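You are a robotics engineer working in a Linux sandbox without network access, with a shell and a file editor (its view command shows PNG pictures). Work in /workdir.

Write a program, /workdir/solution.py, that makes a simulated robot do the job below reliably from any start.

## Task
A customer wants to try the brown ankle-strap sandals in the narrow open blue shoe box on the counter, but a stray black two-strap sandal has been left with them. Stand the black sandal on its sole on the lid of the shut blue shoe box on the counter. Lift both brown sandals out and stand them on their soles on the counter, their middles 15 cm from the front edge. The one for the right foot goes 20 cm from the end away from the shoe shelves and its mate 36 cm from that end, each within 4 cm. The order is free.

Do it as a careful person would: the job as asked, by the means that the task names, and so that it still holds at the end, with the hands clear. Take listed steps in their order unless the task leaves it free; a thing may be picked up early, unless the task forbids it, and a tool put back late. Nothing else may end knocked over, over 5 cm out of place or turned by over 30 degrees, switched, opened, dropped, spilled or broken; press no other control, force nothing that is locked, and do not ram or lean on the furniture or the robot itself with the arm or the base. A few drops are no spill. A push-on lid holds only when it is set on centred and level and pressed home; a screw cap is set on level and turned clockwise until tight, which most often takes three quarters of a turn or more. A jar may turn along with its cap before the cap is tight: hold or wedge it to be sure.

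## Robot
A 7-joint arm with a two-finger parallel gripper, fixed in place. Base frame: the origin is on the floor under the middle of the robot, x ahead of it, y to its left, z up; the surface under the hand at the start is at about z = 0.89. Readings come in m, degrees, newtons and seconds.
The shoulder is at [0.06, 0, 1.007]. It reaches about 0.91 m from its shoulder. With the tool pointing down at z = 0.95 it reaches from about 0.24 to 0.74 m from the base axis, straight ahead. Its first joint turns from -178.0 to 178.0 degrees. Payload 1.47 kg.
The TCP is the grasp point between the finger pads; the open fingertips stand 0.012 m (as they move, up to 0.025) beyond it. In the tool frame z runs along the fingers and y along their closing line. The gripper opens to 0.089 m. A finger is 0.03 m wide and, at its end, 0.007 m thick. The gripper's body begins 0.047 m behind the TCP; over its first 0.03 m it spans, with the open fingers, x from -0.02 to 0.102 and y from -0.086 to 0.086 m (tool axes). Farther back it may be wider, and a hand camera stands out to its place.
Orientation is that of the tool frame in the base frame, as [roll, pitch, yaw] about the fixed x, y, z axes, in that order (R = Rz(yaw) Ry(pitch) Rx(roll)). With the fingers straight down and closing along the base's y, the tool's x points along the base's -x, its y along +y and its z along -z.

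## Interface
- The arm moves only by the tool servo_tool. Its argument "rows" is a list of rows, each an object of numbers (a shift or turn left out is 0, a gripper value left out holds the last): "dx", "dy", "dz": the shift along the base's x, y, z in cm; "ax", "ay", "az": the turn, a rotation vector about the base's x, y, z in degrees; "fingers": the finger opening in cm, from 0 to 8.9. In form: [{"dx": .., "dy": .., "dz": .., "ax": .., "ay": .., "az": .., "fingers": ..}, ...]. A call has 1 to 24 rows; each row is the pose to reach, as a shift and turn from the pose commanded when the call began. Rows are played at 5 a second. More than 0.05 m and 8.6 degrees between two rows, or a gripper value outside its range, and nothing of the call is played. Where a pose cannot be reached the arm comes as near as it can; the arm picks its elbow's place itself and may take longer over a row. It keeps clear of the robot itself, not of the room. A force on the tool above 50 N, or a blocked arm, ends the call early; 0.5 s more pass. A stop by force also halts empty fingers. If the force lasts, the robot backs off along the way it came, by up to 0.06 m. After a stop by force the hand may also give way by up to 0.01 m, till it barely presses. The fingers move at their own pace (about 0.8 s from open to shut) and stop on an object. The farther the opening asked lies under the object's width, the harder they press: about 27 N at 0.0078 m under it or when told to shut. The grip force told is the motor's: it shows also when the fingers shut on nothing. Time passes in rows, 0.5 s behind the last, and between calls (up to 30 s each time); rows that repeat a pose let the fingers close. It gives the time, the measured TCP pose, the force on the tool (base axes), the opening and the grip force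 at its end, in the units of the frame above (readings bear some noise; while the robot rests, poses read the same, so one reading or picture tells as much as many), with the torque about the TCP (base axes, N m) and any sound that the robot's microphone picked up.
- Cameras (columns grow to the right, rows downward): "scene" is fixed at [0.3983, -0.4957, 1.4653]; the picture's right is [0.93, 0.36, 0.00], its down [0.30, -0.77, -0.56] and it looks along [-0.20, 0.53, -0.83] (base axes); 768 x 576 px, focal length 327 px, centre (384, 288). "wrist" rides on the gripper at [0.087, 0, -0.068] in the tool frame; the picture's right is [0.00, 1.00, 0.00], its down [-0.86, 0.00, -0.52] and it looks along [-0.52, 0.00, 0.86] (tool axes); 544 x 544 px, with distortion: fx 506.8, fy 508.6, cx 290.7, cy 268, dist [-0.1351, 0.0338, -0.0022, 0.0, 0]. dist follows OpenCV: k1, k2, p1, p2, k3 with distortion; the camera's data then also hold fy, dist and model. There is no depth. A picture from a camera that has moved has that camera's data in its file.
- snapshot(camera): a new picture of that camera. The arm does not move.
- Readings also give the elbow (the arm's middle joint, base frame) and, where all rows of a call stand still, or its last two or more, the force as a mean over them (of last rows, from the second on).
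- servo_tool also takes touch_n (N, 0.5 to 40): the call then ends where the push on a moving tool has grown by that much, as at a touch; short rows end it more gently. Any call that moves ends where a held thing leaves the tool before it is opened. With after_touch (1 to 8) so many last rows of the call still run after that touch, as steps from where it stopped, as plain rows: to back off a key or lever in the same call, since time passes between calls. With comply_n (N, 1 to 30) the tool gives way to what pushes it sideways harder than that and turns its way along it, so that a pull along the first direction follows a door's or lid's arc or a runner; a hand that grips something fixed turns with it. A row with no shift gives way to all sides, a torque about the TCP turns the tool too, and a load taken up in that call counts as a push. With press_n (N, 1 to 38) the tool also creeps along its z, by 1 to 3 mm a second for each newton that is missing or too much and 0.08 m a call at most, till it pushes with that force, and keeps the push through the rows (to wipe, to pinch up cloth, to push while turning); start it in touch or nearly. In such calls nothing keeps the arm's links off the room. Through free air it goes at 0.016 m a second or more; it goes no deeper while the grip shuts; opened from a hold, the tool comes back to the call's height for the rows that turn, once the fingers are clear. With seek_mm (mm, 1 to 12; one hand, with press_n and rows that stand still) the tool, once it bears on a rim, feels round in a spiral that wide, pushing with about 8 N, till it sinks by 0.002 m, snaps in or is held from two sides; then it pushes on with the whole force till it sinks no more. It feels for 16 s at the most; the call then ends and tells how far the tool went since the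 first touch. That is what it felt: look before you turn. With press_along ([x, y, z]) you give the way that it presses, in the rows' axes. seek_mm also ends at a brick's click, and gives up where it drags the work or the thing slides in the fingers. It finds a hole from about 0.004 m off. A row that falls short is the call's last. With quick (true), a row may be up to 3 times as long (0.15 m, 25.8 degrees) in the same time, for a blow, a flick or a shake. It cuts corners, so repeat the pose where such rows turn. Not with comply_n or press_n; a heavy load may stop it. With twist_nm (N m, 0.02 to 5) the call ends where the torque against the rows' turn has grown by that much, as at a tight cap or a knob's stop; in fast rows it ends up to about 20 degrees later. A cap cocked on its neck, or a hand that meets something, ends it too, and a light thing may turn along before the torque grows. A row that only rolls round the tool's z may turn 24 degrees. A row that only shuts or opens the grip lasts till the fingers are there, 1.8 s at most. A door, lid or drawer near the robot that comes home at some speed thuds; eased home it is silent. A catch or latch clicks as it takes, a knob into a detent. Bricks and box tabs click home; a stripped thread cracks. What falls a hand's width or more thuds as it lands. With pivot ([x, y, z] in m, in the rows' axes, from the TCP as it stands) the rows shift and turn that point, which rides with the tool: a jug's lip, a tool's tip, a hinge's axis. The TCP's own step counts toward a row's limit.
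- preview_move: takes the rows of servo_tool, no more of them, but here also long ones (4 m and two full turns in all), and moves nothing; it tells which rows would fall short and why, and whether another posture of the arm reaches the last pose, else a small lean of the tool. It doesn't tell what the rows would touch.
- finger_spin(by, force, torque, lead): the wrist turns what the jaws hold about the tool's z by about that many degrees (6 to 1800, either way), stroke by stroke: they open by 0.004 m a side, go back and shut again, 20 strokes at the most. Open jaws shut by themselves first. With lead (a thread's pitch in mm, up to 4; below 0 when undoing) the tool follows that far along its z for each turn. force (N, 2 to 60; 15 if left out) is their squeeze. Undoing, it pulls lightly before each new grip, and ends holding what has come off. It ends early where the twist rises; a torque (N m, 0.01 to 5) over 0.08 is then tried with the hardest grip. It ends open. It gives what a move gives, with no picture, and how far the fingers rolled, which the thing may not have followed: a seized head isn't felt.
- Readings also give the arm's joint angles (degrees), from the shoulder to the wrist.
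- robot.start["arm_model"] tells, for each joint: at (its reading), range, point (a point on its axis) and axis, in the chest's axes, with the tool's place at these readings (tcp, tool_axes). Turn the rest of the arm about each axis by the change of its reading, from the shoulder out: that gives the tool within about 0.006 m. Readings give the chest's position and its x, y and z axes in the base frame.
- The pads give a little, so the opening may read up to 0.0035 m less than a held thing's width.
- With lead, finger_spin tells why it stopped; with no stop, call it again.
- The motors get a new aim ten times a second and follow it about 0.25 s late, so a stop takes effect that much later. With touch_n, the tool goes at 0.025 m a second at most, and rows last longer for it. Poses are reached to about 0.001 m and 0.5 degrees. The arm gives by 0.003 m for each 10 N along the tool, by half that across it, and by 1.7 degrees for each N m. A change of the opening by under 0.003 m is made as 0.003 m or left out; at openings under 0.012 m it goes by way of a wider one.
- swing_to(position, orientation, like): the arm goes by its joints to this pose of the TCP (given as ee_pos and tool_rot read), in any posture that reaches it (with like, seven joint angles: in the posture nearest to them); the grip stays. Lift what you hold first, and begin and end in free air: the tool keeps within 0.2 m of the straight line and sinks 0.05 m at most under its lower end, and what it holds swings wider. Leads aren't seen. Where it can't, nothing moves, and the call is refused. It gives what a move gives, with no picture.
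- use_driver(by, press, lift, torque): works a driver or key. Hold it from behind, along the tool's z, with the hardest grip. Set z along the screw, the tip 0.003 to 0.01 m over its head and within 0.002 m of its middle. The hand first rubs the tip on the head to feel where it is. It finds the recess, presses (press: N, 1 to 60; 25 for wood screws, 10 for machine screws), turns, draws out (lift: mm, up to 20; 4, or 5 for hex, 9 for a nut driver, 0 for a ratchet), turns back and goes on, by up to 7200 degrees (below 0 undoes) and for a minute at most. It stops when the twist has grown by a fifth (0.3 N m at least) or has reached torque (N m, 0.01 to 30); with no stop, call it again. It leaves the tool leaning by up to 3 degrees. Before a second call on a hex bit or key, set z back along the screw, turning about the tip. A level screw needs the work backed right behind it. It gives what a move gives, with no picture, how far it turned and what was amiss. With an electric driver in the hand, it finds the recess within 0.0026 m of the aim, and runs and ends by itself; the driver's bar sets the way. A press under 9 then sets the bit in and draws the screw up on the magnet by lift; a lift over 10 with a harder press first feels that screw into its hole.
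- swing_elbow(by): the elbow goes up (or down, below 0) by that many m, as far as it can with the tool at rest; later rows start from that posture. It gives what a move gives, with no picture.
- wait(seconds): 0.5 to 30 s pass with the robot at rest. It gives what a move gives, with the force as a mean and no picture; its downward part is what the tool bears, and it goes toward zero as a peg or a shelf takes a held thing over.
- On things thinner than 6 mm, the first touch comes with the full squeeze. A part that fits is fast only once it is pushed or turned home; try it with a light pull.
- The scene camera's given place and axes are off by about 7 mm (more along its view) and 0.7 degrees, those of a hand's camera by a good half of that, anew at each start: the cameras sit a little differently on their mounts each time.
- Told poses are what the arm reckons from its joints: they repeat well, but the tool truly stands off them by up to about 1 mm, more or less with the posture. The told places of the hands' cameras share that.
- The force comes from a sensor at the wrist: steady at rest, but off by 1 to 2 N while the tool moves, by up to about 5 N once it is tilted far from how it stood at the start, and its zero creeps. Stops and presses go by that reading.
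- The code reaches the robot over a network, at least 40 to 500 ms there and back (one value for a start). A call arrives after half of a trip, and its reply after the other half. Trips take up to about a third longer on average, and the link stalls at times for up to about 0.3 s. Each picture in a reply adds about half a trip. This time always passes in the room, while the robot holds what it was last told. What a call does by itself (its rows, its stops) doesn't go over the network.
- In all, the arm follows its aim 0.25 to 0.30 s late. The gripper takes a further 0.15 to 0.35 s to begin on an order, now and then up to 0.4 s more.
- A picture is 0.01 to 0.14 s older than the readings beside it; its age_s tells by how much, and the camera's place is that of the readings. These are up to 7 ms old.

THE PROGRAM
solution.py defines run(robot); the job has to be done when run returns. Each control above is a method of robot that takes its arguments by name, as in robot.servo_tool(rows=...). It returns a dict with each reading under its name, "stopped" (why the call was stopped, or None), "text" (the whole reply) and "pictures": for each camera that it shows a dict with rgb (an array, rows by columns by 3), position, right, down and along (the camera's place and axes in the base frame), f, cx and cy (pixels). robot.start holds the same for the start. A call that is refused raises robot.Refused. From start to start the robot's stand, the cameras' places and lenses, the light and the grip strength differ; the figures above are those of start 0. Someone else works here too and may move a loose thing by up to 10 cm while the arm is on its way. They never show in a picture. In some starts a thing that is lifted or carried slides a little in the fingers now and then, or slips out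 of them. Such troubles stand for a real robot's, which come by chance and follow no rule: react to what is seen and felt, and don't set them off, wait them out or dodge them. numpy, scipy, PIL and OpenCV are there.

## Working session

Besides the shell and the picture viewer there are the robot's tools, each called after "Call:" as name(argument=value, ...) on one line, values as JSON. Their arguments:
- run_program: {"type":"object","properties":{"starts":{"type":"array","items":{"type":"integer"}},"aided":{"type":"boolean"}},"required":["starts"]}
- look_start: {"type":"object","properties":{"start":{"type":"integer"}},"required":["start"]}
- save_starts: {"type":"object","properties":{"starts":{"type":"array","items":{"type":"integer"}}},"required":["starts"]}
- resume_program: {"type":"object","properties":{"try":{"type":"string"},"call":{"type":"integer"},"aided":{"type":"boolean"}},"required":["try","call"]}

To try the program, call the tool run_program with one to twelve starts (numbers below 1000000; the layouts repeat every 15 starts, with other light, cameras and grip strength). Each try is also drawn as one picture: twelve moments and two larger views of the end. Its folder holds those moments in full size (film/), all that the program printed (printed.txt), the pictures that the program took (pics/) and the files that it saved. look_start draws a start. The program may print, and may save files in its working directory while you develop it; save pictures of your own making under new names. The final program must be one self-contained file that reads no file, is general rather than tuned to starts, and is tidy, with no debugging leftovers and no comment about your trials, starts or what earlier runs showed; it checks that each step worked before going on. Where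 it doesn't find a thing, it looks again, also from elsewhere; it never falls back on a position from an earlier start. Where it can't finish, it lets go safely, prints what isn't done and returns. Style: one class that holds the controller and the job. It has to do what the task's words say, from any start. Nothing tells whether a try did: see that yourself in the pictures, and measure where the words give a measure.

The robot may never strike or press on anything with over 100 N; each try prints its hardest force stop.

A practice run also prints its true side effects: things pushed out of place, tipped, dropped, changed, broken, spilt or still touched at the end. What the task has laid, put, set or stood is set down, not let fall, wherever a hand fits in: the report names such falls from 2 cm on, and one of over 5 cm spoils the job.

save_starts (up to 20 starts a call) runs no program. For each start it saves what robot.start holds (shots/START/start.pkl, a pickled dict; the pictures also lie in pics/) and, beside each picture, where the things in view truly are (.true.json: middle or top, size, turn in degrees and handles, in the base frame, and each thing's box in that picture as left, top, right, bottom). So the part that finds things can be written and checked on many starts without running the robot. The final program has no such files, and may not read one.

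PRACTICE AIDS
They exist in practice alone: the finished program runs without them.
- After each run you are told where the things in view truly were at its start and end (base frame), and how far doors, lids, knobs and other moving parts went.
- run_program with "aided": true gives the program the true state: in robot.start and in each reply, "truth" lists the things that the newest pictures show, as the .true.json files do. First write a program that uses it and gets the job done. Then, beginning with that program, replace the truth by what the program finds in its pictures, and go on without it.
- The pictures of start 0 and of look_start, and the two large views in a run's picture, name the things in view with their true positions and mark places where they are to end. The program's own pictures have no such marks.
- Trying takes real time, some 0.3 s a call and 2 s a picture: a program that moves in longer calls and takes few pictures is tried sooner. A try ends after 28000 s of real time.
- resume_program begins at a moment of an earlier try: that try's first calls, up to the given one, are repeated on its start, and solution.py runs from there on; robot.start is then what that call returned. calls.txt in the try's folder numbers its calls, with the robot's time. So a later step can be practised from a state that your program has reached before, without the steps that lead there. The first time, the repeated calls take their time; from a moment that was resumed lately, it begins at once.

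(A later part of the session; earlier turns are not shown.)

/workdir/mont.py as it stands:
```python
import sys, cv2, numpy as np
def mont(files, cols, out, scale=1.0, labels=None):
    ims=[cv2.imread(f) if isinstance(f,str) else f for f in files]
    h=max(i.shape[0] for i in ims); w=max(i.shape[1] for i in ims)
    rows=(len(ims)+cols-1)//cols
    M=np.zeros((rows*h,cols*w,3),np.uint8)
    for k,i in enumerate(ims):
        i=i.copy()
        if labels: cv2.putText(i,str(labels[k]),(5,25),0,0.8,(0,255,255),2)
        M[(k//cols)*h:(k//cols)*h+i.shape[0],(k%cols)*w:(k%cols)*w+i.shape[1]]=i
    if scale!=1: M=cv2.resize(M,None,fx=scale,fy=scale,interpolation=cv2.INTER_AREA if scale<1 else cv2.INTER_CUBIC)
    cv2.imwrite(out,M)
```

View /workdir/v/s1.png

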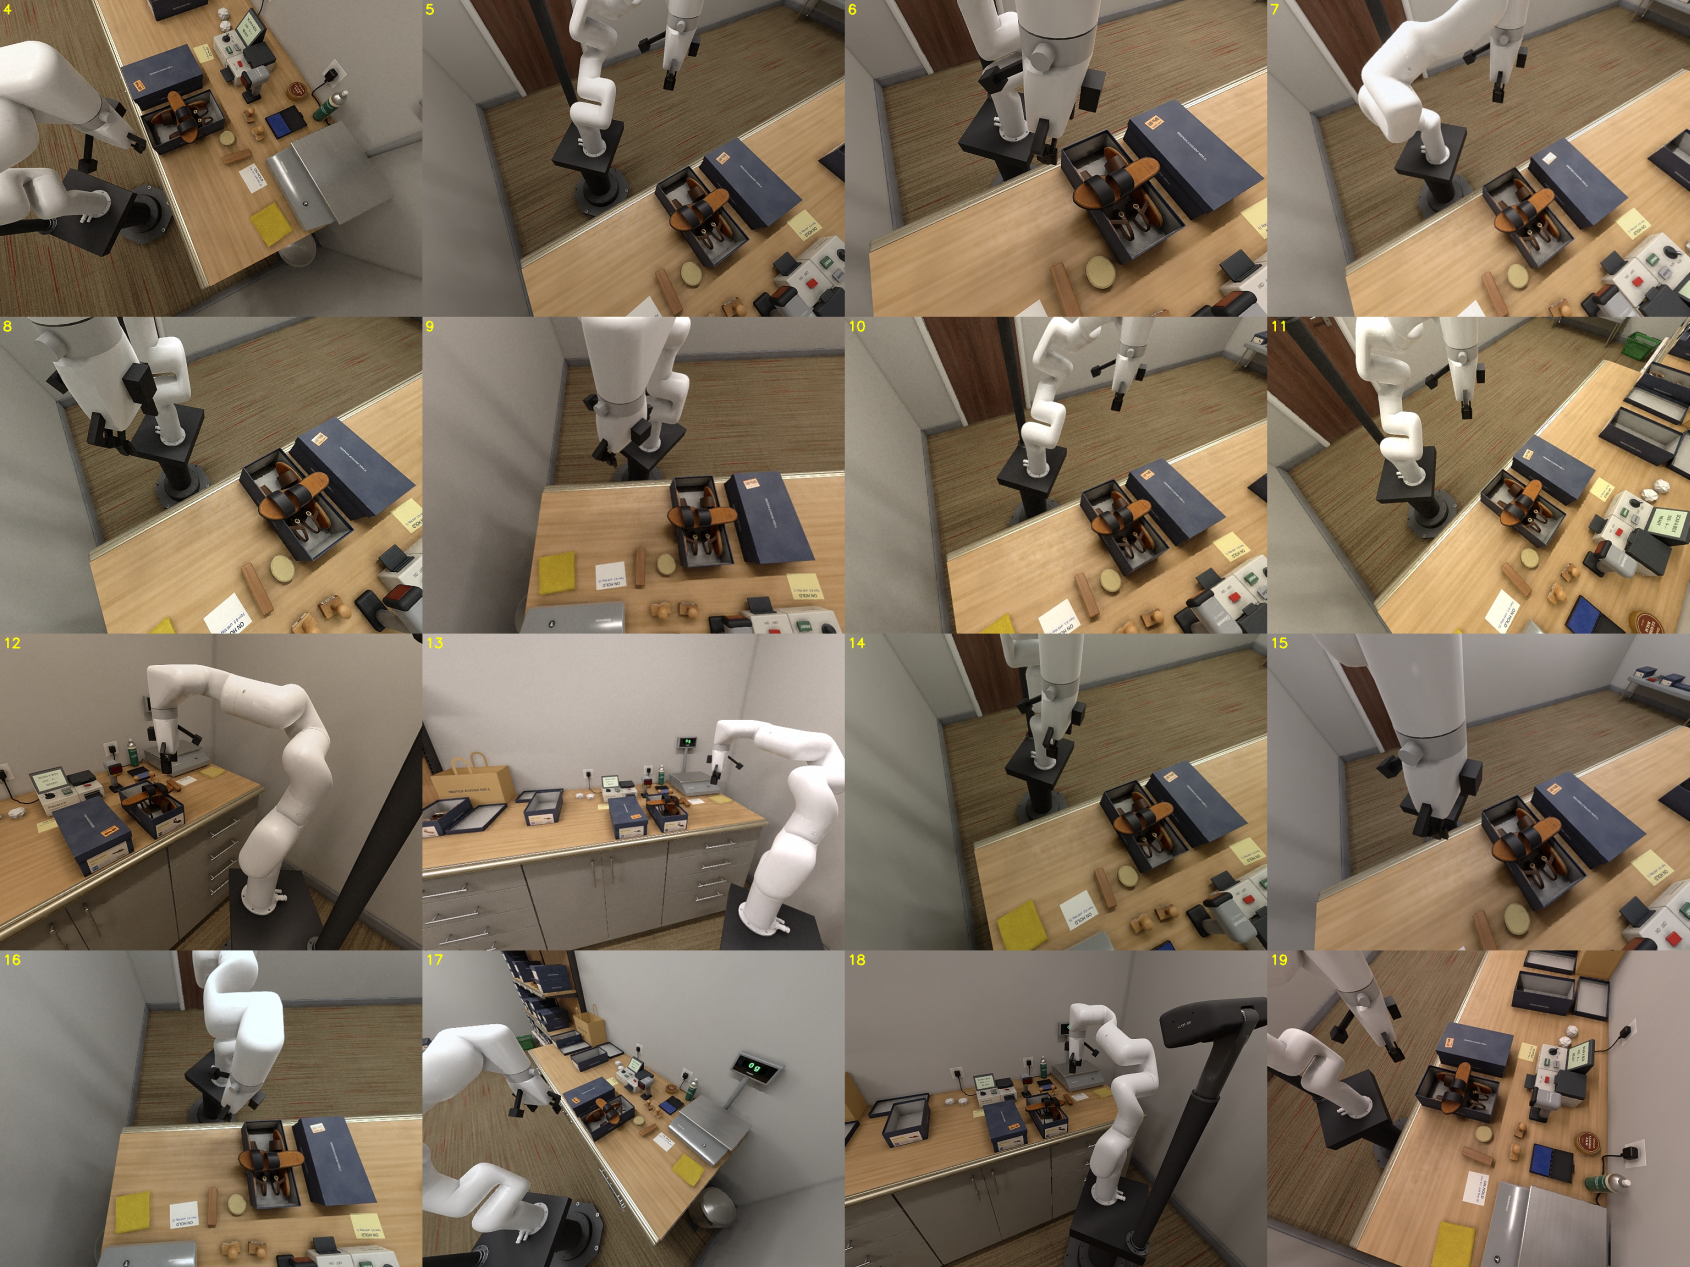

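View /workdir/v/c.png

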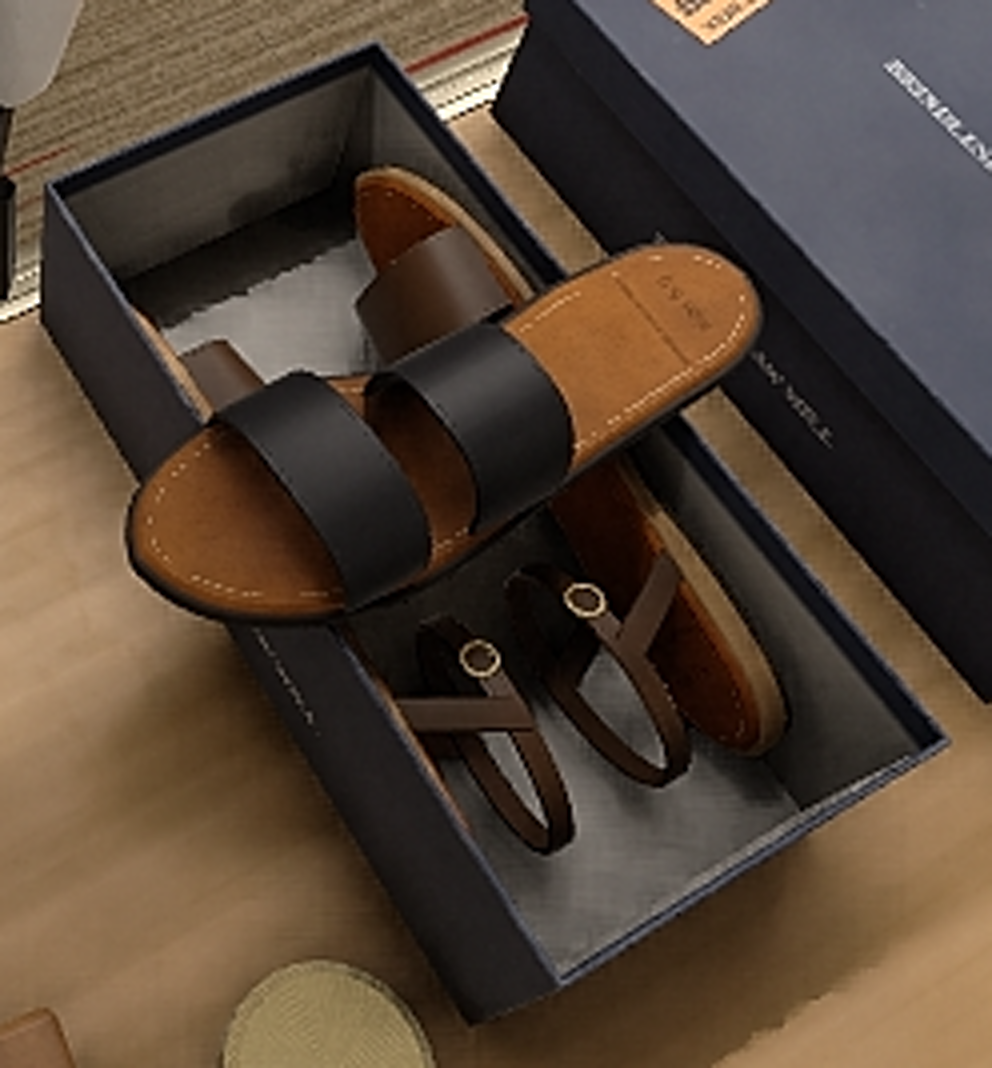

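```bash
cd /workdir; cat > base.py <<'E'
import numpy as np, cv2, pickle, time
from scipy.spatial.transform import Rotation as Rot
np.set_printoptions(precision=4, suppress=True, linewidth=160)
Z=np.array([0,0,1.0])
CAM_P=np.array([0.087,0,-0.068]); CAM_A=np.array([-0.5166,0,0.8562]); CAM_D=np.array([-0.8562,0,-0.5166]); CAM_R=np.array([0,1.0,0])
def unit(v): v=np.asarray(v,float); return v/np.linalg.norm(v)
def rot(ax,deg): return Rot.from_rotvec(unit(ax)*np.radians(deg)).as_matrix()
class Arm:
    def __init__(s,robot):
        s.r=robot; s.last=robot.start; s.n=0
        s.p,s.R=s.meas(); s.g=s.last['grip_width']
    def meas(s):
        return np.array(s.last['ee_pos'],float), Rot.from_euler('xyz',s.last['tool_rot'],degrees=True).as_matrix()
    def path(s,poses,g=None,**kw):
        while poses:
            part,poses=poses[:24],poses[24:]
            rows=[]
            for p,R in part:
                d=(p-s.p)*100; a=np.degrees(Rot.from_matrix(R@s.R.T).as_rotvec())
                row=dict(dx=d[0],dy=d[1],dz=d[2],ax=a[0],ay=a[1],az=a[2])
                if g is not None: row['fingers']=g*100
                rows.append({k:float(v) for k,v in row.items()})
            s.last=s.r.servo_tool(rows=rows,**kw)
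            s.p,s.R=part[-1]
            mp,mR=s.meas()
            err=np.linalg.norm(mp-s.p); ea=np.degrees(Rot.from_matrix(mR@s.R.T).magnitude())
            if s.last['stopped'] or err>0.006 or ea>2.5:
                print('  STOP',s.last['stopped'],'err',round(err,4),round(ea,1), s.last['text'][:400].replace('\n',' | '))
                s.p,s.R=mp,mR
                return False
        return True
    def move(s,p,R=None,g=None,step=0.04,astep=8,pivot=None,**kw):
        p=np.array(p,float); R=s.R if R is None else R
        rv=Rot.from_matrix(R@s.R.T).as_rotvec()
        n=int(max(1,np.ceil(np.linalg.norm(p-s.p)/step),np.ceil(np.degrees(np.linalg.norm(rv))/astep)))
        poses=[]
        for k in range(1,n+1):
            Rk=Rot.from_rotvec(rv*k/n).as_matrix()@s.R
            if pivot is None: pk=s.p+(p-s.p)*k/n
            else:
                a=s.p+s.R@pivot; b=p+R@pivot
                pk=a+(b-a)*k/n-Rk@pivot
            poses.append((pk,Rk))
        return s.path(poses,g,**kw)
    def grip(s,g,n=1):
        return s.path([(s.p,s.R)]*n,g)
    def snap(s,name=None,cam='wrist'):
        r=s.r.snapshot(camera=cam); pic=r['pictures'][cam]
        if name:
            d=dict(pic); d['ee_pos']=s.last['ee_pos']; d['tool_rot']=s.last['tool_rot']; d['truth']=r.get('truth'); d['grip']=s.last['grip_width']
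            pickle.dump(d,open(f'{name}.pkl','wb'))
        s.snapr=r
        return pic
    def say(s,t=''):
        l=s.last; print(t,'t',l['t'],l['ee_pos'],l['tool_rot'],'F',l['ft_force'],'T',l['torque'],'w',l['grip_width'],l['finger_force'],'q',l['joint angles'])
def view_pose(target,along,down,dist):
    a=unit(along); d=unit(np.array(down,float)-a*np.dot(down,a)); r=np.cross(d,a)
    R=np.c_[r,d,a]@np.linalg.inv(np.c_[CAM_R,CAM_D,CAM_A]); R=Rot.from_matrix(R).as_matrix()
    return np.array(target)-a*dist-R@CAM_P, R
def tool(z,x):
    z=unit(z); x=unit(np.array(x,float)-z*np.dot(x,z)); return np.c_[x,np.cross(z,x),z]
U=unit([1,1,0]); V=unit([1,-1,0])
def find(tr,name): return [t for t in tr if name in t['name']]
E
cat > e1.py <<'E'
def run(robot):
    a=Arm(robot)
    tr=robot.start['truth']; print(type(tr), tr if isinstance(tr,dict) else len(tr))
    if isinstance(tr,dict): tr=tr['things']
    c=np.array(find(tr,'black two')[0]['centre'])
    a.move(a.p+[0,0,0.02]); print(a.last.keys(), a.last['pictures'].keys()); print(a.last['text'])
    a.move(*view_pose(c,-Z,V,0.36)); a.say(); a.snap('top'); print(a.snapr.keys()); print(a.snapr['text'])
    a.move(*view_pose(c,-Z+0.5*V,V,0.28)); a.say(); a.snap('b1')
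    a.move(*view_pose(c,-Z+1.2*V,V,0.3)); a.say(); a.snap('b2')
    a.move(*view_pose(c+0.24*U,-Z+0.2*V,V,0.4)); a.say(); a.snap('lid')
    a.move(*view_pose(c-0.4*U-0.12*Z,-Z+0.2*V,V,0.55)); a.say(); a.snap('end')
    a.move(*view_pose(c-0.6*U-0.12*Z-0.1*V,-Z+0.2*V,V,0.45)); a.say(); a.snap('end2')
    print(robot.preview_move(rows=[dict(dx=90)])['text'])
E
cat base.py e1.py > solution.py
```

```text
(no output)
```

Call:
run_program(starts=[0], aided=true)

```text
start 0: the program ran to its end; ended at 21 s after 14 calls; force stops 0; side effects: none; picture: runs/002_start0/film.png
truly, at the start (base frame, m): black two-strap sandal middle [0.474, -0.247, 1.016], turned -135.0 degrees; 168 by 300 mm shoe box lid middle [0.643, -0.078, 0.974], turned -135.0 degrees; walnut ankle-strap sandal middle [0.445, -0.277, 0.931], turned 135.0 degrees; stock counter top [0.898, -0.106, 0.89], turned -135.0 degrees; walnut ankle-strap sandal middle [0.504, -0.219, 0.931], turned 135.0 degrees; harbour sandal box middle [0.474, -0.247, 0.94], turned -135.0 degrees; crepe suede brush middle [0.421, -0.498, 0.905], turned -51.0 degrees; foam applicator middle [0.484, -0.435, 0.903]
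truly, at the end (base frame, m): black two-strap sandal middle [0.474, -0.247, 1.016], turned -135.0 degrees; 168 by 300 mm shoe box lid middle [0.643, -0.078, 0.974], turned -135.0 degrees; walnut ankle-strap sandal middle [0.445, -0.277, 0.931], turned 135.0 degrees; stock counter top [0.898, -0.106, 0.89], turned -135.0 degrees; walnut ankle-strap sandal middle [0.504, -0.219, 0.931], turned 135.0 degrees; crepe suede brush middle [0.421, -0.498, 0.905], turned -51.0 degrees
truly, parts that move: scanner trigger slides from 0 (shut) to 5 (open) mm: -0 at the start, -0 to -0 on the way, -0 at the end
low a turn about the
 t 2.7 [0.366, -0.2825, 1.255] [177.0, -14.7, 159.5] F [0.0, 0.2, 0.2] T [-0.04, -0.01, 0.0] w 0.089 0.0 q [-43.3, 29.8, 8.5, 20.8, -8.6, 144.4, 159.1]
dict_keys(['stopped', 'text', 'taken', 'truth', 'pictures'])
taken
 t 6.5 [0.4421, -0.2178, 1.1916] [179.8, -4.7, 134.9] F [-0.1, 0.0, 0.1] T [0.0, -0.01, 0.01] w 0.089 0.0 q [40.6, 25.1, -97.9, 74.5, 26.0, 112.0, 175.2]
 t 9.2 [0.385, -0.1592, 1.1718] [179.7, 18.9, 134.7] F [-0.1, 0.0, 0.2] T [0.0, -0.01, 0.01] w 0.089 0.0 q [76.8, 58.7, -142.3, 116.3, 41.5, 94.5, 160.0]
  STOP None err 0.1501 19.3 t: 12.3 | ee_pos: [0.5076, -0.112, 1.2425] | tool_rot: [179.8, -0.5, 134.7] | ft_force: [-0.1, 0.0, 0.0] | torque: [0.0, -0.02, -0.01] | grip_width: 0.089 | finger_force: 0.1 | joint angles: [20.6, 54.8, -134.6, 51.2, 81.5, 144.5, 175.6] | elbow: [0.2771, 0.0419, 1.2061] | out of reach, approached as far as the arm can: row 5 (row 5: joint 7 at its end (1 is at the shoulder); short by 0.037 m and 5.0 degrees) | joint
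 t 12.3 [0.5076, -0.112, 1.2425] [179.8, -0.5, 134.7] F [-0.1, 0.0, 0.0] T [0.0, -0.02, -0.01] w 0.089 0.1 q [20.6, 54.8, -134.6, 51.2, 81.5, 144.5, 175.6]
  STOP None err 0.3029 10.9 t: 16.0 | ee_pos: [0.3553, -0.2743, 1.2834] | tool_rot: [180.0, -8.9, 134.9] | ft_force: [-0.1, 0.0, 0.2] | torque: [0.0, -0.02, 0.0] | grip_width: 0.089 | finger_force: 0.1 | joint angles: [-23.9, 37.4, -111.4, 21.1, 77.1, 153.7, 161.0] | elbow: [0.1889, -0.111, 1.2509] | out of reach, approached as far as the arm can: row 7 (row 7: the arm is stretched; short by 0.038 m and 1.0 degrees) | joints allow a turn about 
 t 16.0 [0.3553, -0.2743, 1.2834] [180.0, -8.9, 134.9] F [-0.1, 0.0, 0.2] T [0.0, -0.02, 0.0] w 0.089 0.1 q [-23.9, 37.4, -111.4, 21.1, 77.1, 153.7, 161.0]
  STOP None err 0.3 7.1 t: 19.5 | ee_pos: [0.194, -0.3955, 1.2652] | tool_rot: [-179.8, -12.7, 134.6] | ft_force: [0.2, 0.0, 0.3] | torque: [-0.01, 0.03, -0.01] | grip_width: 0.089 | finger_force: 0.1 | joint angles: [-50.1, 38.9, -100.2, 19.6, 60.6, 149.8, 131.5] | elbow: [0.1339, -0.1689, 1.2409] | out of reach, approached as far as the arm can: row 6 (row 6: the arm is stretched; short by 0.029 m and 1.0 degrees) | joints allow a turn ab
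 t 19.5 [0.194, -0.3955, 1.2652] [-179.8, -12.7, 134.6] F [0.2, 0.0, 0.3] T [-0.01, 0.03, -0.01] w 0.089 0.1 q [-50.1, 38.9, -100.2, 19.6, 60.6, 149.8, 131.5]
would fall short: row 1 (row 1: the arm is stretched; short by 0.886 m and 0.0 degrees; no clear posture reaches the last pose from here)
```

```bash
cd /workdir; ls runs/002_start0 runs/002_start0/pics; head -c 2500 runs/002_start0/printed.txt; cat runs/002_start0/calls.txt | cut -c1-200; python3 -c "
from mont import *
import pickle
mont([pickle.load(open(f'runs/002_start0/{n}.pkl','rb'))['rgb'][...,::-1] for n in ['top','b1','b2','lid','end','end2']],3,'v/a.png')"
```

```text
runs/002_start0:
b1.pkl
b2.pkl
calls.txt
end.pkl
end2.pkl
film
film.png
lid.pkl
pics
printed.txt
solution.py
top.pkl

runs/002_start0/pics:
000_scene.json
000_scene.png
000_wrist.json
000_wrist.png
003_wrist.json
003_wrist.png
006_wrist.json
006_wrist.png
008_wrist.json
008_wrist.png
011_wrist.json
011_wrist.png
013_wrist.json
013_wrist.png
016_wrist.json
016_wrist.png
<class 'list'> 8
dict_keys(['stopped', 'text', 't', 'ee_pos', 'tool_rot', 'ft_force', 'torque', 'grip_width', 'finger_force', 'joint angles', 'elbow', "joints allow a turn about the tool's z of", 'chest position', 'chest axes', 'truth', 'pictures']) dict_keys([])
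t: 0.9
ee_pos: [0.2417, -0.2912, 1.2388]
tool_rot: [180.0, -0.1, -180.0]
ft_force: [0.1, 0.1, -0.1]
torque: [-0.02, 0.01, -0.01]
grip_width: 0.089
finger_force: 0.0
joint angles: [-56.7, -16.5, -0.9, 87.9, -0.3, 108.7, 122.3]
elbow: [0.0409, 0.027, 1.3031]
joints allow a turn about the tool's z of: [60.0, -360.0]
chest position: [0.0, -0.0001, 1.0071]
chest axes: [[1.0, 0.0, 0.0], [0.0, 1.0, 0.0], [0.0, 0.0, 1.0]]
  STOP None err 0.1372 28.6 t: 2.7 | ee_pos: [0.366, -0.2825, 1.255] | tool_rot: [177.0, -14.7, 159.5] | ft_force: [0.0, 0.2, 0.2] | torque: [-0.04, -0.01, 0.0] | grip_width: 0.089 | finger_force: 0.0 | joint angles: [-43.3, 29.8, 8.5, 20.8, -8.6, 144.4, 159.1] | elbow: [0.2041, -0.1251, 1.2349] | out of reach, approached as far as the arm can: row 4 (row 4: the arm is stretched; short by 0.025 m and 5.0 degrees) | joints allow a turn about the
 t 2.7 [0.366, -0.2825, 1.255] [177.0, -14.7, 159.5] F [0.0, 0.2, 0.2] T [-0.04, -0.01, 0.0] w 0.089 0.0 q [-43.3, 29.8, 8.5, 20.8, -8.6, 144.4, 159.1]
dict_keys(['stopped', 'text', 'taken', 'truth', 'pictures'])
taken
 t 6.5 [0.4421, -0.2178, 1.1916] [179.8, -4.7, 134.9] F [-0.1, 0.0, 0.1] T [0.0, -0.01, 0.01] w 0.089 0.0 q [40.6, 25.1, -97.9, 74.5, 26.0, 112.0, 175.2]
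 t 9.2 [0.385, -0.1592, 1.1718] [179.7, 18.9, 134.7] F [-0.1, 0.0, 0.2] T [0.0, -0.01, 0.01] w 0.089 0.0 q [76.8, 58.7, -142.3, 116.3, 41.5, 94.5, 160.0]
  STOP None err 0.1501 19.3 t: 12.3 | ee_pos: [0.5076, -0.112, 1.2425] | tool_rot: [179.8, -0.5, 134.7] | ft_force: [-0.1, 0.0, 0.0] | torque: [0.0, -0.02, -0.01] | grip_width: 0.089 | finger_force: 0.1 | joint angles: [20.6, 54.8, -134.6, 51.2, 81.5, 144.5, 175.6] | elbow: [0.2771, 0.0419, 1.2061] | out of reach, approached as far as the arm can: row 5 (row 5: joint 7 at its end (1 is at the shoulder); short by 0.037 m and 5.0 degrees) | joint
 t 12.3 [0.5076, -0.112, 1.2425] [179.8, -0.5, 134.7] F [-0.1, 0.0, 0.0] T [0.0, -0.02, -0.01] w 0.089 0.1 q [20.6, 54.8, -134.6, 51.2, 81.5, 144.5, 175.6]
  STOP None err 0.3029 10.9 t: 16.0 | ee_pos: [0.3553, -0.2743, 1.2834] | tool_rot: [180.0, -8.9, 134.9] | ft_force: [-0.1, 0.0, 0.2] | torque: [0.0, -0.02, 0.0] | grip_width: 0.089 | finger_force: 0.1 | joint angles: [-23.9, 37.4, -111.1 0.9 s servo_tool
2 2.7 s servo_tool
3 3.1 s snapshot
4 6.5 s servo_tool
5 6.8 s snapshot
6 9.2 s servo_tool
7 9.7 s snapshot
8 12.3 s servo_tool
9 12.7 s snapshot
10 16.0 s servo_tool
11 16.4 s snapshot
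12 19.5 s servo_tool
13 19.8 s snapshot
14 20.4 s preview_move
```

View /workdir/v/a.png

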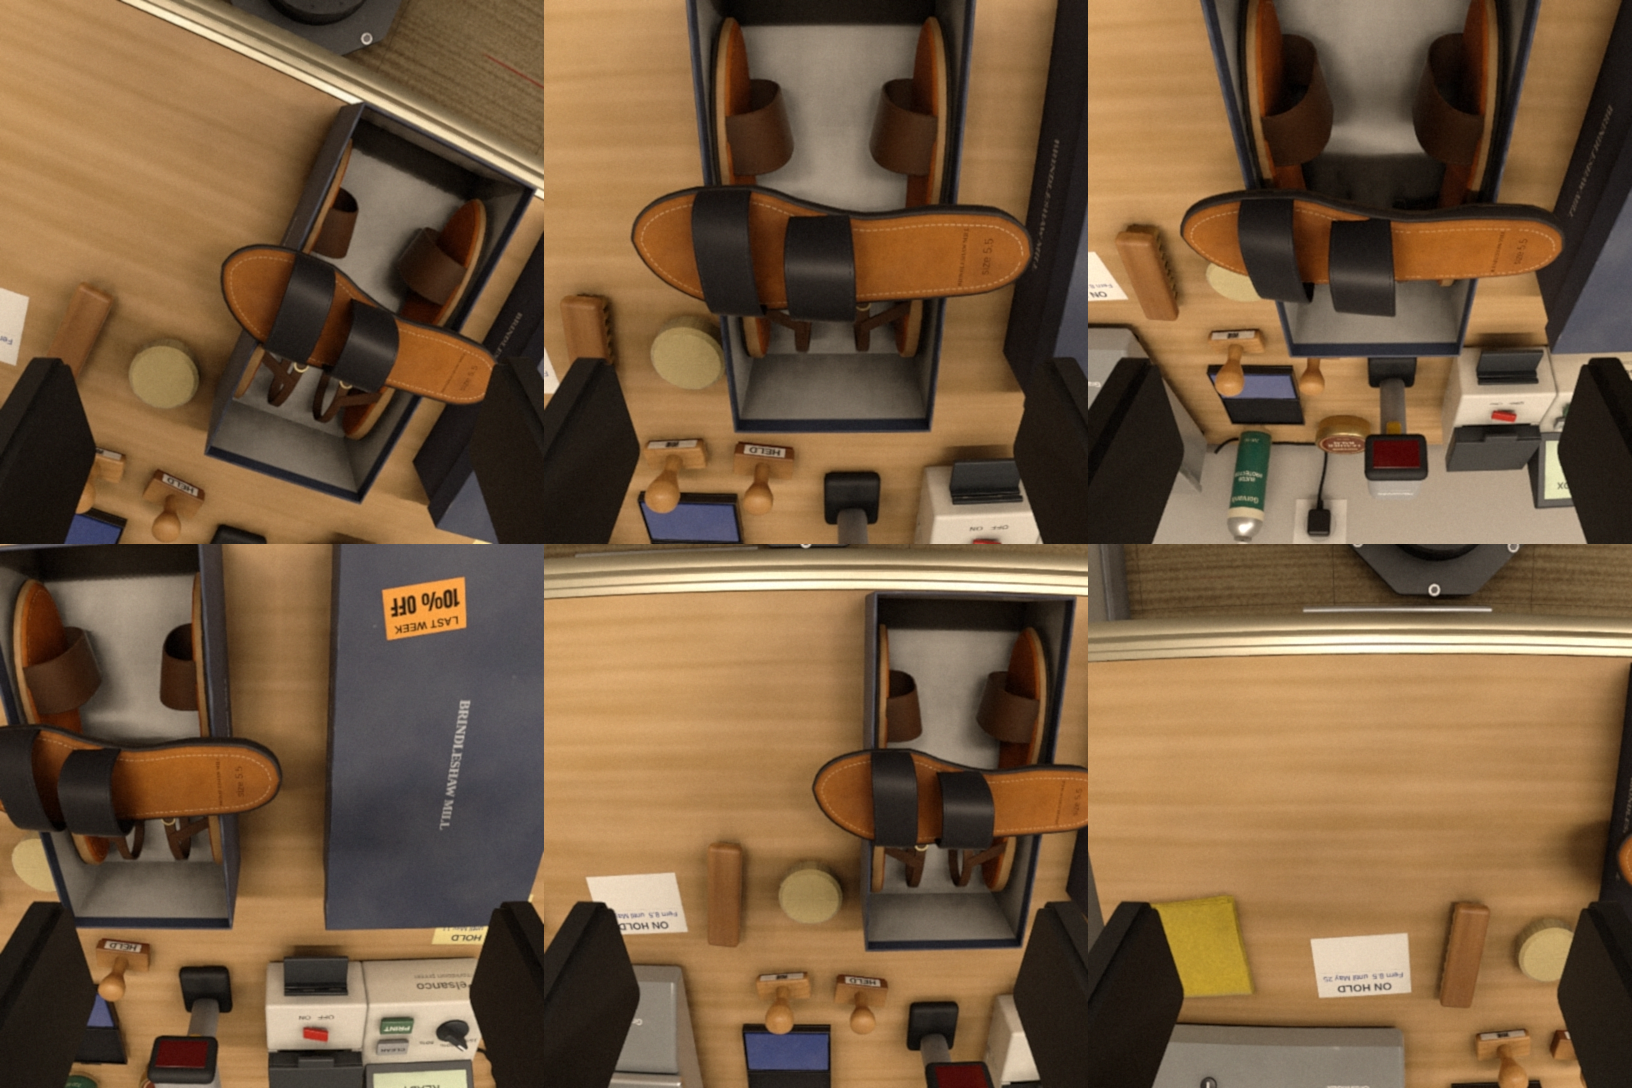

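```bash
cd /workdir; cat >> base.py <<'E'
class Kin:
    def __init__(s,start):
        m=start['arm_model']; C=np.array(start['chest axes']).T; o=np.array(start['chest position'])
        s.q0=np.radians(m['at']); s.lim=np.radians(m['range'])
        s.pt=np.array(m['point'])@C.T+o; s.ax=np.array([unit(a) for a in m['axis']])@C.T
        s.p0=C@np.array(m['tcp'])+o; s.R0=Rot.from_matrix(C@np.array(m['tool_axes']).T).as_matrix()
    def fk(s,q):
        R=np.eye(3); t=np.zeros(3); pts=[]; axs=[]
        Rs=Rot.from_rotvec(s.ax*(q-s.q0)[:,None]).as_matrix()
        for i in range(7):
            pts.append(R@s.pt[i]+t); axs.append(R@s.ax[i])
            t=t+R@(s.pt[i]-Rs[i]@s.pt[i]); R=R@Rs[i]
        return R@s.p0+t,R@s.R0,np.array(pts),np.array(axs)
    def ik(s,p,R,q,iters=80,pull=0.1):
        q=q.copy(); lo=s.lim[:,0]+0.1; hi=s.lim[:,1]-0.1; lo[3]=0.35
        for it in range(iters):
            pp,RR,pts,axs=s.fk(q)
            e=np.r_[p-pp,0.3*Rot.from_matrix(R@RR.T).as_rotvec()]
            J=np.r_[np.cross(axs,pp-pts).T,0.3*axs.T]
            Ji=J.T@np.linalg.inv(J@J.T+1e-4*np.eye(6))
            mid=(lo+hi)/2; g=-((q-mid)/((hi-lo)/2))**3; g[2]-=0.3*q[2]
            dq=Ji@e+(pull if it<iters-10 else 0)*(np.eye(7)-Ji@J)@g
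            dq*=min(1,0.3/max(abs(dq).max(),1e-9)); q=np.clip(q+dq,lo,hi)
        return q,np.linalg.norm(e)
    def best(s,p,R,n=12):
        rng=np.random.default_rng(0); out=[]
        for k in range(n):
            q=np.radians([np.degrees(np.arctan2(p[1],p[0]))+rng.uniform(-40,40),rng.uniform(-20,30),rng.uniform(-40,40),80,rng.uniform(-120,120),rng.uniform(0,100),rng.uniform(-150,150)])
            q,e=s.ik(p,R,q)
            if e<1e-3: out.append(q)
        out.sort(key=lambda q:np.sum(((q-s.lim.mean(1))/np.diff(s.lim)[:,0]*2)**4)+0.1*q[2]**2)
        return out
def rpy(R): return [float(v) for v in Rot.from_matrix(R).as_euler('xyz',degrees=True)]
def swing(a,K,p,R):
    qs=K.best(p,R,6)
    if not qs: print('no ik',p); return False
    try: a.last=a.r.swing_to(position=[float(v) for v in p],orientation=rpy(R),like=[float(v) for v in np.degrees(qs[0])])
    except a.r.Refused as e: print('refused',e); return False
    a.p,a.R=a.meas(); print('swing',np.degrees(qs[0]).round(), a.last['joint angles'],a.last['stopped'], a.p-p, K.fk(np.radians(a.last['joint angles']))[0]-a.p); return True
E
cat > k1.py <<'E'
from base import *
import json
for st in (0,1,2):
    d=pickle.load(open(f'shots/{st}/start.pkl','rb')); K=Kin(d)
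    tr=json.load(open(f'shots/{st}/pics/000_scene.true.json'))['things']
    c=np.array(find(tr,'black two')[0]['centre']); O=c-0.61*U-0.19*V; O[2]=0.89
    W=lambda u,v,h:O+u*U+v*V+h*Z
    print('start',st,O)
    def t(name,p,R):
        qs=K.best(p,R); u=[]
        for q in qs:
            if all(abs(q-w).max()>0.6 for w in u): u.append(q)
        print(name,[np.degrees(q).round().astype(int).tolist() for q in u[:3]])
    for dist in (0.35,0.45,0.55): t(f'view {dist}',*view_pose(W(.61,.19,0),-Z,-V,dist))
    t('view lid',*view_pose(W(.85,.19,0),-Z,-V,0.5))
    t('view end',*view_pose(W(.1,.15,0),-Z,-V,0.5))
    for sg,u,ug in ((1,0.57,0.36),(-1,0.65,0.2)):
        for al,cs in ((15,1),(50,-1)):
            a=np.radians(al); n=sg*U
            R=tool(-Z*np.cos(a)-n*np.sin(a),cs*(-Z*np.sin(a)+n*np.cos(a)))
            t(f'grasp {sg} {al}',W(u,0.14,0.07),R)
            Q=rot(np.cross(n,Z),90)
            for yaw in (0,180):
                t(f'   place {yaw}',W(ug,0.1 if yaw==0 else 0.2,0.035),rot(Z,yaw)@Q@R)
E
python3 k1.py
```

```text
start 0 [-0.0917 -0.544   0.89  ]
view 0.35 [[-26, -29, 0, 128, -12, 52, 25], [-65, -34, 30, 128, 14, 52, 5]]
view 0.45 [[-25, -25, 0, 108, -11, 68, 22], [-63, -29, 26, 108, 8, 67, 7]]
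view 0.55 [[-24, -15, 0, 82, -11, 84, 19], [-59, -18, 24, 82, 1, 83, 11]]
view lid [[7, 9, -2, 63, -23, 87, 46], [-126, -47, 66, 61, 47, 96, 14]]
view end [[-81, 11, -25, 60, 31, 93, -54], [35, -52, -60, 58, -54, 102, -16]]
grasp 1 15 [[-21, -5, -6, 123, -16, 67, -65]]
   place 0 [[-100, 30, 10, 105, 42, 106, -146], [27, -86, -94, 109, -12, 88, -95]]
   place 180 [[-21, 23, -14, 118, -68, 82, 140], [-145, -78, 97, 124, 3, 46, 93]]
grasp 1 50 [[-1, 10, -12, 114, -39, 88, 134], [-122, -69, 85, 116, 19, 77, 86]]
   place 0 [[-66, 7, -17, 119, 33, 83, 39], [-10, 38, -86, 116, 55, 105, 21], [23, -49, -91, 121, -11, 74, 78]]
   place 180 [[-42, 8, -3, 120, -47, 61, -63], [-150, -43, 95, 124, 4, 46, -99]]
grasp -1 15 [[-33, -7, 3, 127, 18, 57, 95]]
   place 0 [[-34, 37, -18, 124, 97, -65, -22], [-48, 7, -9, 140, -91, 70, 145], [-156, -71, 93, 147, -18, 14, 104]]
   place 180 []
grasp -1 50 [[-38, -3, -7, 132, 56, 67, -122], [46, -52, -82, 136, -4, 43, -78], [85, -41, -118, 101, -162, -55, 83]]
   place 0 [[-62, -3, -9, 136, -58, 44, -74]]
   place 180 [[-83, 44, -10, 64, 34, 103, 41]]
start 1 [-0.0557 -0.58    0.89  ]
view 0.35 [[-27, -19, -1, 120, -12, 50, 23], [-66, -23, 31, 120, 8, 49, 8]]
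view 0.45 [[-26, -16, -1, 101, -10, 66, 20], [-61, -18, 26, 101, 2, 65, 11]]
view 0.55 [[-24, -6, -2, 73, -10, 84, 17]]
view lid [[3, 19, -4, 49, -20, 89, 41], [-145, -49, 68, 46, 59, 101, 14]]
view end [[-86, 19, -17, 48, 31, 94, -49], [51, -53, -59, 46, -67, 106, -16]]
grasp 1 15 [[-32, 4, 3, 113, -16, 68, -67]]
   place 0 [[-99, 36, 15, 96, 43, 104, -140], [37, -89, -93, 99, -15, 88, -92]]
   place 180 [[-21, 31, -16, 107, -66, 81, 135], [-153, -84, 97, 112, 9, 50, 89]]
grasp 1 50 [[-2, 19, -16, 104, -38, 87, 129], [-133, -74, 86, 105, 25, 79, 81]]
   place 0 [[-65, 15, -15, 109, 36, 84, 42], [34, -58, -93, 111, -19, 76, 86]]
   place 180 [[-42, 17, -3, 109, -45, 63, -66], [-159, -58, 97, 111, 23, 53, -111]]
grasp -1 15 [[-27, 3, -5, 117, 18, 59, 94]]
   place 0 [[-35, 44, -17, 109, 101, -66, -31], [-45, 15, -11, 129, -88, 70, 142], [-161, -73, 96, 137, -10, 19, 98]]
   place 180 []
grasp -1 50 [[-47, 6, 1, 121, 56, 68, -120], [57, -60, -88, 125, -15, 47, -71], [95, -48, -123, 85, -167, -60, 88]]
   place 0 [[-58, 5, -10, 126, -54, 46, -74], [-168, -31, 95, 130, -11, 30, -103]]
   place 180 [[-86, 58, 0, 41, 31, 108, 51]]
start 2 [ 0.0143 -0.58    0.89  ]
view 0.35 [[-23, -7, -1, 108, -14, 50, 27], [-76, -11, 48, 108, -2, 49, 19]]
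view 0.45 [[-22, -4, -1, 88, -12, 67, 24], [-65, -5, 39, 88, -8, 66, 21]]
view 0.55 [[-22, 9, -1, 55, -11, 88, 20], [-154, -37, 73, 52, 51, 99, -4]]
view lid []
view end [[-79, 18, -15, 51, 27, 89, -42], [57, -53, -60, 48, -68, 104, -10]]
grasp 1 15 [[-26, 16, 1, 98, -15, 72, -65], [-59, 20, 39, 97, -27, 76, -57]]
   place 0 [[-94, 38, 17, 95, 48, 99, -136], [45, -90, -93, 98, -15, 81, -91]]
   place 180 [[-17, 41, -18, 91, -60, 85, 129], [-158, -90, 93, 95, 16, 62, 86]]
grasp 1 50 [[1, 32, -19, 84, -33, 91, 125], [-145, -82, 83, 84, 33, 91, 81]]
   place 0 [[-60, 18, -12, 106, 39, 81, 48], [45, -60, -94, 107, -21, 72, 92]]
   place 180 [[-37, 27, -2, 95, -42, 70, -65], [-65, 31, 33, 93, -57, 79, -58]]
grasp -1 15 [[-21, 14, -8, 103, 19, 61, 97]]
   place 0 [[-36, 21, -13, 120, -80, 73, 139], [-159, -76, 98, 127, -2, 30, 93]]
   place 180 []
grasp -1 50 [[-45, 15, 5, 110, 56, 64, -115], [73, -67, -91, 113, -25, 47, -62], [111, -55, -129, 65, -169, -64, 94]]
   place 0 [[-51, 10, -9, 119, -50, 52, -72], [-167, -44, 98, 122, 8, 37, -111]]
   place 180 [[-83, 63, 7, 33, 27, 107, 59]]
```

```bash
cd /workdir; cat > e2.py <<'E'
def run(robot):
    a=Arm(robot); K=Kin(robot.start)
    tr=robot.start['truth']
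    c=np.array(find(tr,'black two')[0]['centre']); O=c-0.61*U-0.19*V; O[2]=0.89
    W=lambda u,v,h:O+u*U+v*V+h*Z
    sc=robot.start['pictures']['scene']; r,d,al=sc['right'],sc['down'],sc['along']
    P=sc['position']+0.36*al+0.08*d-0.05*r
    swing(a,K,P,tool(d,r)); a.snap('gx','scene')
    a.move(P,tool(d,al)); a.snap('gy','scene')
    a.grip(0.04); a.snap('gy4','scene'); a.snap('w4'); a.grip(0.0); a.snap('gy0','scene'); a.snap('w0'); a.grip(0.089); a.snap('w9')
    swing(a,K,*view_pose(W(.1,.15,0),-Z,-V,0.5)); a.snap('end')
    swing(a,K,*view_pose(W(.61,.19,0),-Z,-V,0.5)); a.snap('top')
    swing(a,K,*view_pose(W(.85,.19,0),-Z,-V,0.5)); a.snap('lid')
    R=tool(-Z,V)
    swing(a,K,W(.3,.15,0.25),R)
    a.move(W(.3,.15,0.04))
    for g in (0.089,0.075,0.06,0.04,0.02,0.0):
        a.grip(g); a.move(W(.3,.15,0.0),step=0.004,touch_n=3); a.say(f'touch {g}'); a.move(W(.3,.15,0.035))
    a.move(W(.3,.15,0.2),g=0.089)
E
cat base.py e2.py > solution.py
```

```text
(no output)
```

Call:
run_program(starts=[0], aided=true)

```text
start 0: the program ran to its end; ended at 61 s after 39 calls; force stops 0; side effects: none; picture: runs/003_start0/film.png
truly, at the start (base frame, m): black two-strap sandal middle [0.474, -0.247, 1.016], turned -135.0 degrees; 168 by 300 mm shoe box lid middle [0.643, -0.078, 0.974], turned -135.0 degrees; walnut ankle-strap sandal middle [0.445, -0.277, 0.931], turned 135.0 degrees; stock counter top [0.898, -0.106, 0.89], turned -135.0 degrees; walnut ankle-strap sandal middle [0.504, -0.219, 0.931], turned 135.0 degrees; harbour sandal box middle [0.474, -0.247, 0.94], turned -135.0 degrees; crepe suede brush middle [0.421, -0.498, 0.905], turned -51.0 degrees; foam applicator middle [0.484, -0.435, 0.903]
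truly, at the end (base frame, m): black two-strap sandal middle [0.474, -0.247, 1.016], turned -135.0 degrees; 168 by 300 mm shoe box lid middle [0.643, -0.078, 0.974], turned -135.0 degrees; walnut ankle-strap sandal middle [0.445, -0.277, 0.931], turned 135.0 degrees; stock counter top [0.898, -0.106, 0.89], turned -135.0 degrees; walnut ankle-strap sandal middle [0.504, -0.219, 0.931], turned 135.0 degrees; crepe suede brush middle [0.421, -0.498, 0.905], turned -51.0 degrees; new hold card middle [0.364, -0.59, 0.89], turned -131.0 degrees; foam applicator middle [0.484, -0.435, 0.903]; dust cloth middle [0.219, -0.707, 0.893], its own corners [[0.211, -0.622, 0.891], [0.207, -0.625, 0.893], [0.209, -0.627, 0.894], [0.215, -0.626, 0.896]], 27% lying open; harbour sandal box middle [0.474, -0.247, 0.94], turned -135.0 degrees
truly, parts that move: top care unit drawer slides from 0 (shut) to 465 (open) mm: 0 at the start, 0 to 0 on the way, 0 at the end; scanner trigger slides from 0 (shut) to 5 (open) mm: -0 at the start, -0 to -0 on the way, -0 at the end; parcel scale tare button slides from 0 (shut) to 2 (open) mm: -0 at the start, -0 to -0 on the way, -0 at the end
.0001, 1.0071] | chest axes: [[1.0, 0.0, 0.0], [0.0, 1.0, 0.0], 
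touch 0.06 t 44.2 [0.2268, -0.4383, 0.911] [-180.0, 0.0, -45.1] F [0.4, -0.1, 0.6] T [0.0, 0.04, -0.01] w 0.0602 0.0 q [-34.9, 4.2, -34.8, 122.5, 2.9, 54.1, -26.3]
  STOP stopped in row 5: the force on the tool changed by as much as was asked; the commanded pose now lies on the row's line, as far along as the tool got err 0.0241 0.0 t: 48.8 | ee_pos: [0.2258, -0.4375, 0.9141] | tool_rot: [-180.0, 0.0, -45.1] | ft_force: [0.2, -0.1, 0.4] | torque: [-0.03, -0.01, 0.0] | grip_width: 0.04 | finger_force: 0.0 | joint angles: [-34.9, 3.8, -34.9, 122.4, 2.6, 54.6, -26.1] | elbow: [0.0942, -0.0601, 1.2973] | joints allow a turn about the tool's z of: [200.0, -150.0] | chest position: [0.0, -0.0001, 1.0071] | chest axes: [[1.0, 0.0, 0.0], [0.0, 1.0, 0.0], 
touch 0.04 t 48.8 [0.2258, -0.4375, 0.9141] [-180.0, 0.0, -45.1] F [0.2, -0.1, 0.4] T [-0.03, -0.01, 0.0] w 0.04 0.0 q [-34.9, 3.8, -34.9, 122.4, 2.6, 54.6, -26.1]
  STOP stopped in row 5: the force on the tool changed by as much as was asked; the commanded pose now lies on the row's line, as far along as the tool got err 0.0252 0.0 t: 53.4 | ee_pos: [0.2271, -0.4374, 0.9152] | tool_rot: [-180.0, 0.0, -45.1] | ft_force: [0.0, 0.4, 0.8] | torque: [0.01, 0.01, 0.02] | grip_width: 0.0198 | finger_force: 0.1 | joint angles: [-34.8, 3.8, -34.8, 122.2, 2.6, 54.8, -26.0] | elbow: [0.0939, -0.0601, 1.297] | joints allow a turn about the tool's z of: [200.0, -150.0] | chest position: [0.0, -0.0001, 1.0071] | chest axes: [[1.0, 0.0, 0.0], [0.0, 1.0, 0.0], [
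touch 0.02 t 53.4 [0.2271, -0.4374, 0.9152] [-180.0, 0.0, -45.1] F [0.0, 0.4, 0.8] T [0.01, 0.01, 0.02] w 0.0198 0.1 q [-34.8, 3.8, -34.8, 122.2, 2.6, 54.8, -26.0]
  STOP stopped in row 5: the force on the tool changed by as much as was asked; the commanded pose now lies on the row's line, as far along as the tool got err 0.0243 0.0 t: 57.8 | ee_pos: [0.226, -0.4382, 0.9143] | tool_rot: [-180.0, 0.0, -45.1] | ft_force: [-0.1, 0.2, 0.9] | torque: [0.03, -0.01, 0.0] | grip_width: 0.0 | finger_force: 21.8 | joint angles: [-34.9, 3.9, -34.9, 122.2, 2.7, 54.6, -26.2] | elbow: [0.0941, -0.0611, 1.2958] | joints allow a turn about the tool's z of: [200.0, -150.0] | chest position: [0.0, -0.0001, 1.0071] | chest axes: [[1.0, 0.0, 0.0], [0.0, 1.0, 0.0], [0
touch 0.0 t 57.8 [0.226, -0.4382, 0.9143] [-180.0, 0.0, -45.1] F [-0.1, 0.2, 0.9] T [0.03, -0.01, 0.0] w 0.0 21.8 q [-34.9, 3.9, -34.9, 122.2, 2.7, 54.6, -26.2]
```

```bash
cd /workdir; grep -E "^(swing|touch|no ik|refused)" runs/003_start0/printed.txt | cut -c1-170; sed -i "s/s.last\['text'\]\[:400\].replace('\\\\n',' | ')/[l for l in s.last['text'].split('\\\\n') if 'reach' in l]/" base.py; grep -n STOP base.py; cat > viz.py <<'E'
from base import *
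from mont import mont
def L(p): return pickle.load(open(p,'rb'))
def proj(pic,P):
    P=np.asarray(P,float)-pic['position']; z=P@pic['along']; x=P@pic['right']/z; y=P@pic['down']/z
    if 'dist' in pic:
        k1,k2,p1,p2,k3=pic['dist']; r2=x*x+y*y; f=1+k1*r2+k2*r2*r2+k3*r2**3
        x,y=x*f+2*p1*x*y+p2*(r2+2*x*x), y*f+p1*(r2+2*y*y)+2*p2*x*y
    return np.stack([pic['f']*x+pic['cx'],pic.get('fy',pic['f'])*y+pic['cy']],-1)
def ortho(pic,o,ea,eb,ra,rb,res=0.0005,grid=0.02):
    a=np.arange(ra[0],ra[1],res); b=np.arange(rb[0],rb[1],res)
    P=o+a[None,:,None]*ea+b[:,None,None]*eb
    uv=proj(pic,P).astype(np.float32)
    im=cv2.remap(np.ascontiguousarray(pic['rgb'][...,::-1]),uv[...,0],uv[...,1],cv2.INTER_CUBIC)
    if grid:
        ov=im.copy()
        for g in np.arange(np.ceil(ra[0]/grid),ra[1]/grid):
            x=int(round((g*grid-ra[0])/res)); cv2.line(ov,(x,0),(x,len(b)),(0,255,0) if g else (0,0,255),1); cv2.putText(im,'%d'%round(g*grid*100),(x+2,12),0,0.4,(0,255,255)); cv2.putText(ov,'%d'%round(g*grid*100),(x+2,12),0,0.4,(0,255,255))
        for g in np.arange(np.ceil(rb[0]/grid),rb[1]/grid):
            y=int(round((g*grid-rb[0])/res)); cv2.line(ov,(0,y),(len(a),y),(0,255,0) if g else (0,0,255),1); cv2.putText(im,'%d'%round(g*grid*100),(2,y-2),0,0.4,(0,255,255)); cv2.putText(ov,'%d'%round(g*grid*100),(2,y-2),0,0.4,(0,255,255))
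        im=cv2.addWeighted(im,0.7,ov,0.3,0)
    return im
def tp(pic): return np.array(pic['ee_pos']),Rot.from_euler('xyz',pic['tool_rot'],degrees=True).as_matrix()
E
python3 -c "
from viz import *
ims=[]
for n,k in (('gx',0),('gy',1),('gy4',1),('gy0',1)):
    pic=L(f'runs/003_start0/{n}.pkl'); p,R=tp(pic)
    ims.append(ortho(pic,p,R[:,k],R[:,2],(-.13,.14),(-.32,.05),0.0006))
mont(ims,4,'v/a.png')
mont([L(f'runs/003_start0/{n}.pkl')['rgb'][...,::-1] for n in ['end','top','lid','w9','w4','w0']],3,'v/b.png')
"
```

```text
swing [-40. -37. -16. 146. -56.  22. -35.] [-38.8, -37.7, -17.0, 146.3, -57.2, 23.2, -34.6] None [-0.0001 -0.0003  0.0003] [-0.0006  0.0001  0.0001]
swing [-81.  11. -25.  60.  31.  93. -54.] [-80.7, 10.7, -26.3, 60.4, 31.6, 92.7, -54.4] None [-0.0005 -0.0003 -0.0002] [0.0002 0.0004 0.0006]
swing [-25. -21.   1.  96. -11.  75.  21.] [-24.6, -20.9, 0.3, 96.2, -10.8, 75.5, 20.9] None [ 0.      0.0006 -0.0003] [-0.0002 -0.0004  0.0004]
swing [  7.   9.  -2.  63. -23.  87.  46.] [7.5, 9.0, -3.2, 62.3, -22.6, 87.7, 46.3] None [ 0.0003  0.0005 -0.0006] [-0.0003 -0.0001  0.0008]
swing [-57.  -0. -12.  89.  -0.  92. -24.] [-34.6, 0.0, -34.8, 88.5, 0.3, 91.5, -24.3] None [-0.0003 -0.0005 -0.    ] [ 0.0001 -0.     -0.0002]
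touch 0.089 t 34.8 [0.2266, -0.4374, 0.9023] [-180.0, 0.1, -45.1] F [0.0, 0.4, 0.9] T [0.01, 0.01, 0.0] w 0.089 0.8 q [-35.0, 5.0, -34.8, 123.3, 3.5, 52.7, -26.7]
touch 0.075 t 39.5 [0.227, -0.4382, 0.9074] [-180.0, 0.0, -45.1] F [-0.1, 0.2, 0.6] T [0.01, -0.01, 0.02] w 0.0749 0.1 q [-34.9, 4.6, -34.8, 122.7, 3.2, 53.5, -26.5]
touch 0.06 t 44.2 [0.2268, -0.4383, 0.911] [-180.0, 0.0, -45.1] F [0.4, -0.1, 0.6] T [0.0, 0.04, -0.01] w 0.0602 0.0 q [-34.9, 4.2, -34.8, 122.5, 2.9, 54.1, -26.3]
touch 0.04 t 48.8 [0.2258, -0.4375, 0.9141] [-180.0, 0.0, -45.1] F [0.2, -0.1, 0.4] T [-0.03, -0.01, 0.0] w 0.04 0.0 q [-34.9, 3.8, -34.9, 122.4, 2.6, 54.6, -26.1]
touch 0.02 t 53.4 [0.2271, -0.4374, 0.9152] [-180.0, 0.0, -45.1] F [0.0, 0.4, 0.8] T [0.01, 0.01, 0.02] w 0.0198 0.1 q [-34.8, 3.8, -34.8, 122.2, 2.6, 54.8, -26.0]
touch 0.0 t 57.8 [0.226, -0.4382, 0.9143] [-180.0, 0.0, -45.1] F [-0.1, 0.2, 0.9] T [0.03, -0.01, 0.0] w 0.0 21.8 q [-34.9, 3.9, -34.9, 122.2, 2.7, 54.6, -26.2]
28:                print('  STOP',s.last['stopped'],'err',round(err,4),round(ea,1), [l for l in s.last['text'].split('\n') if 'reach' in l])
```

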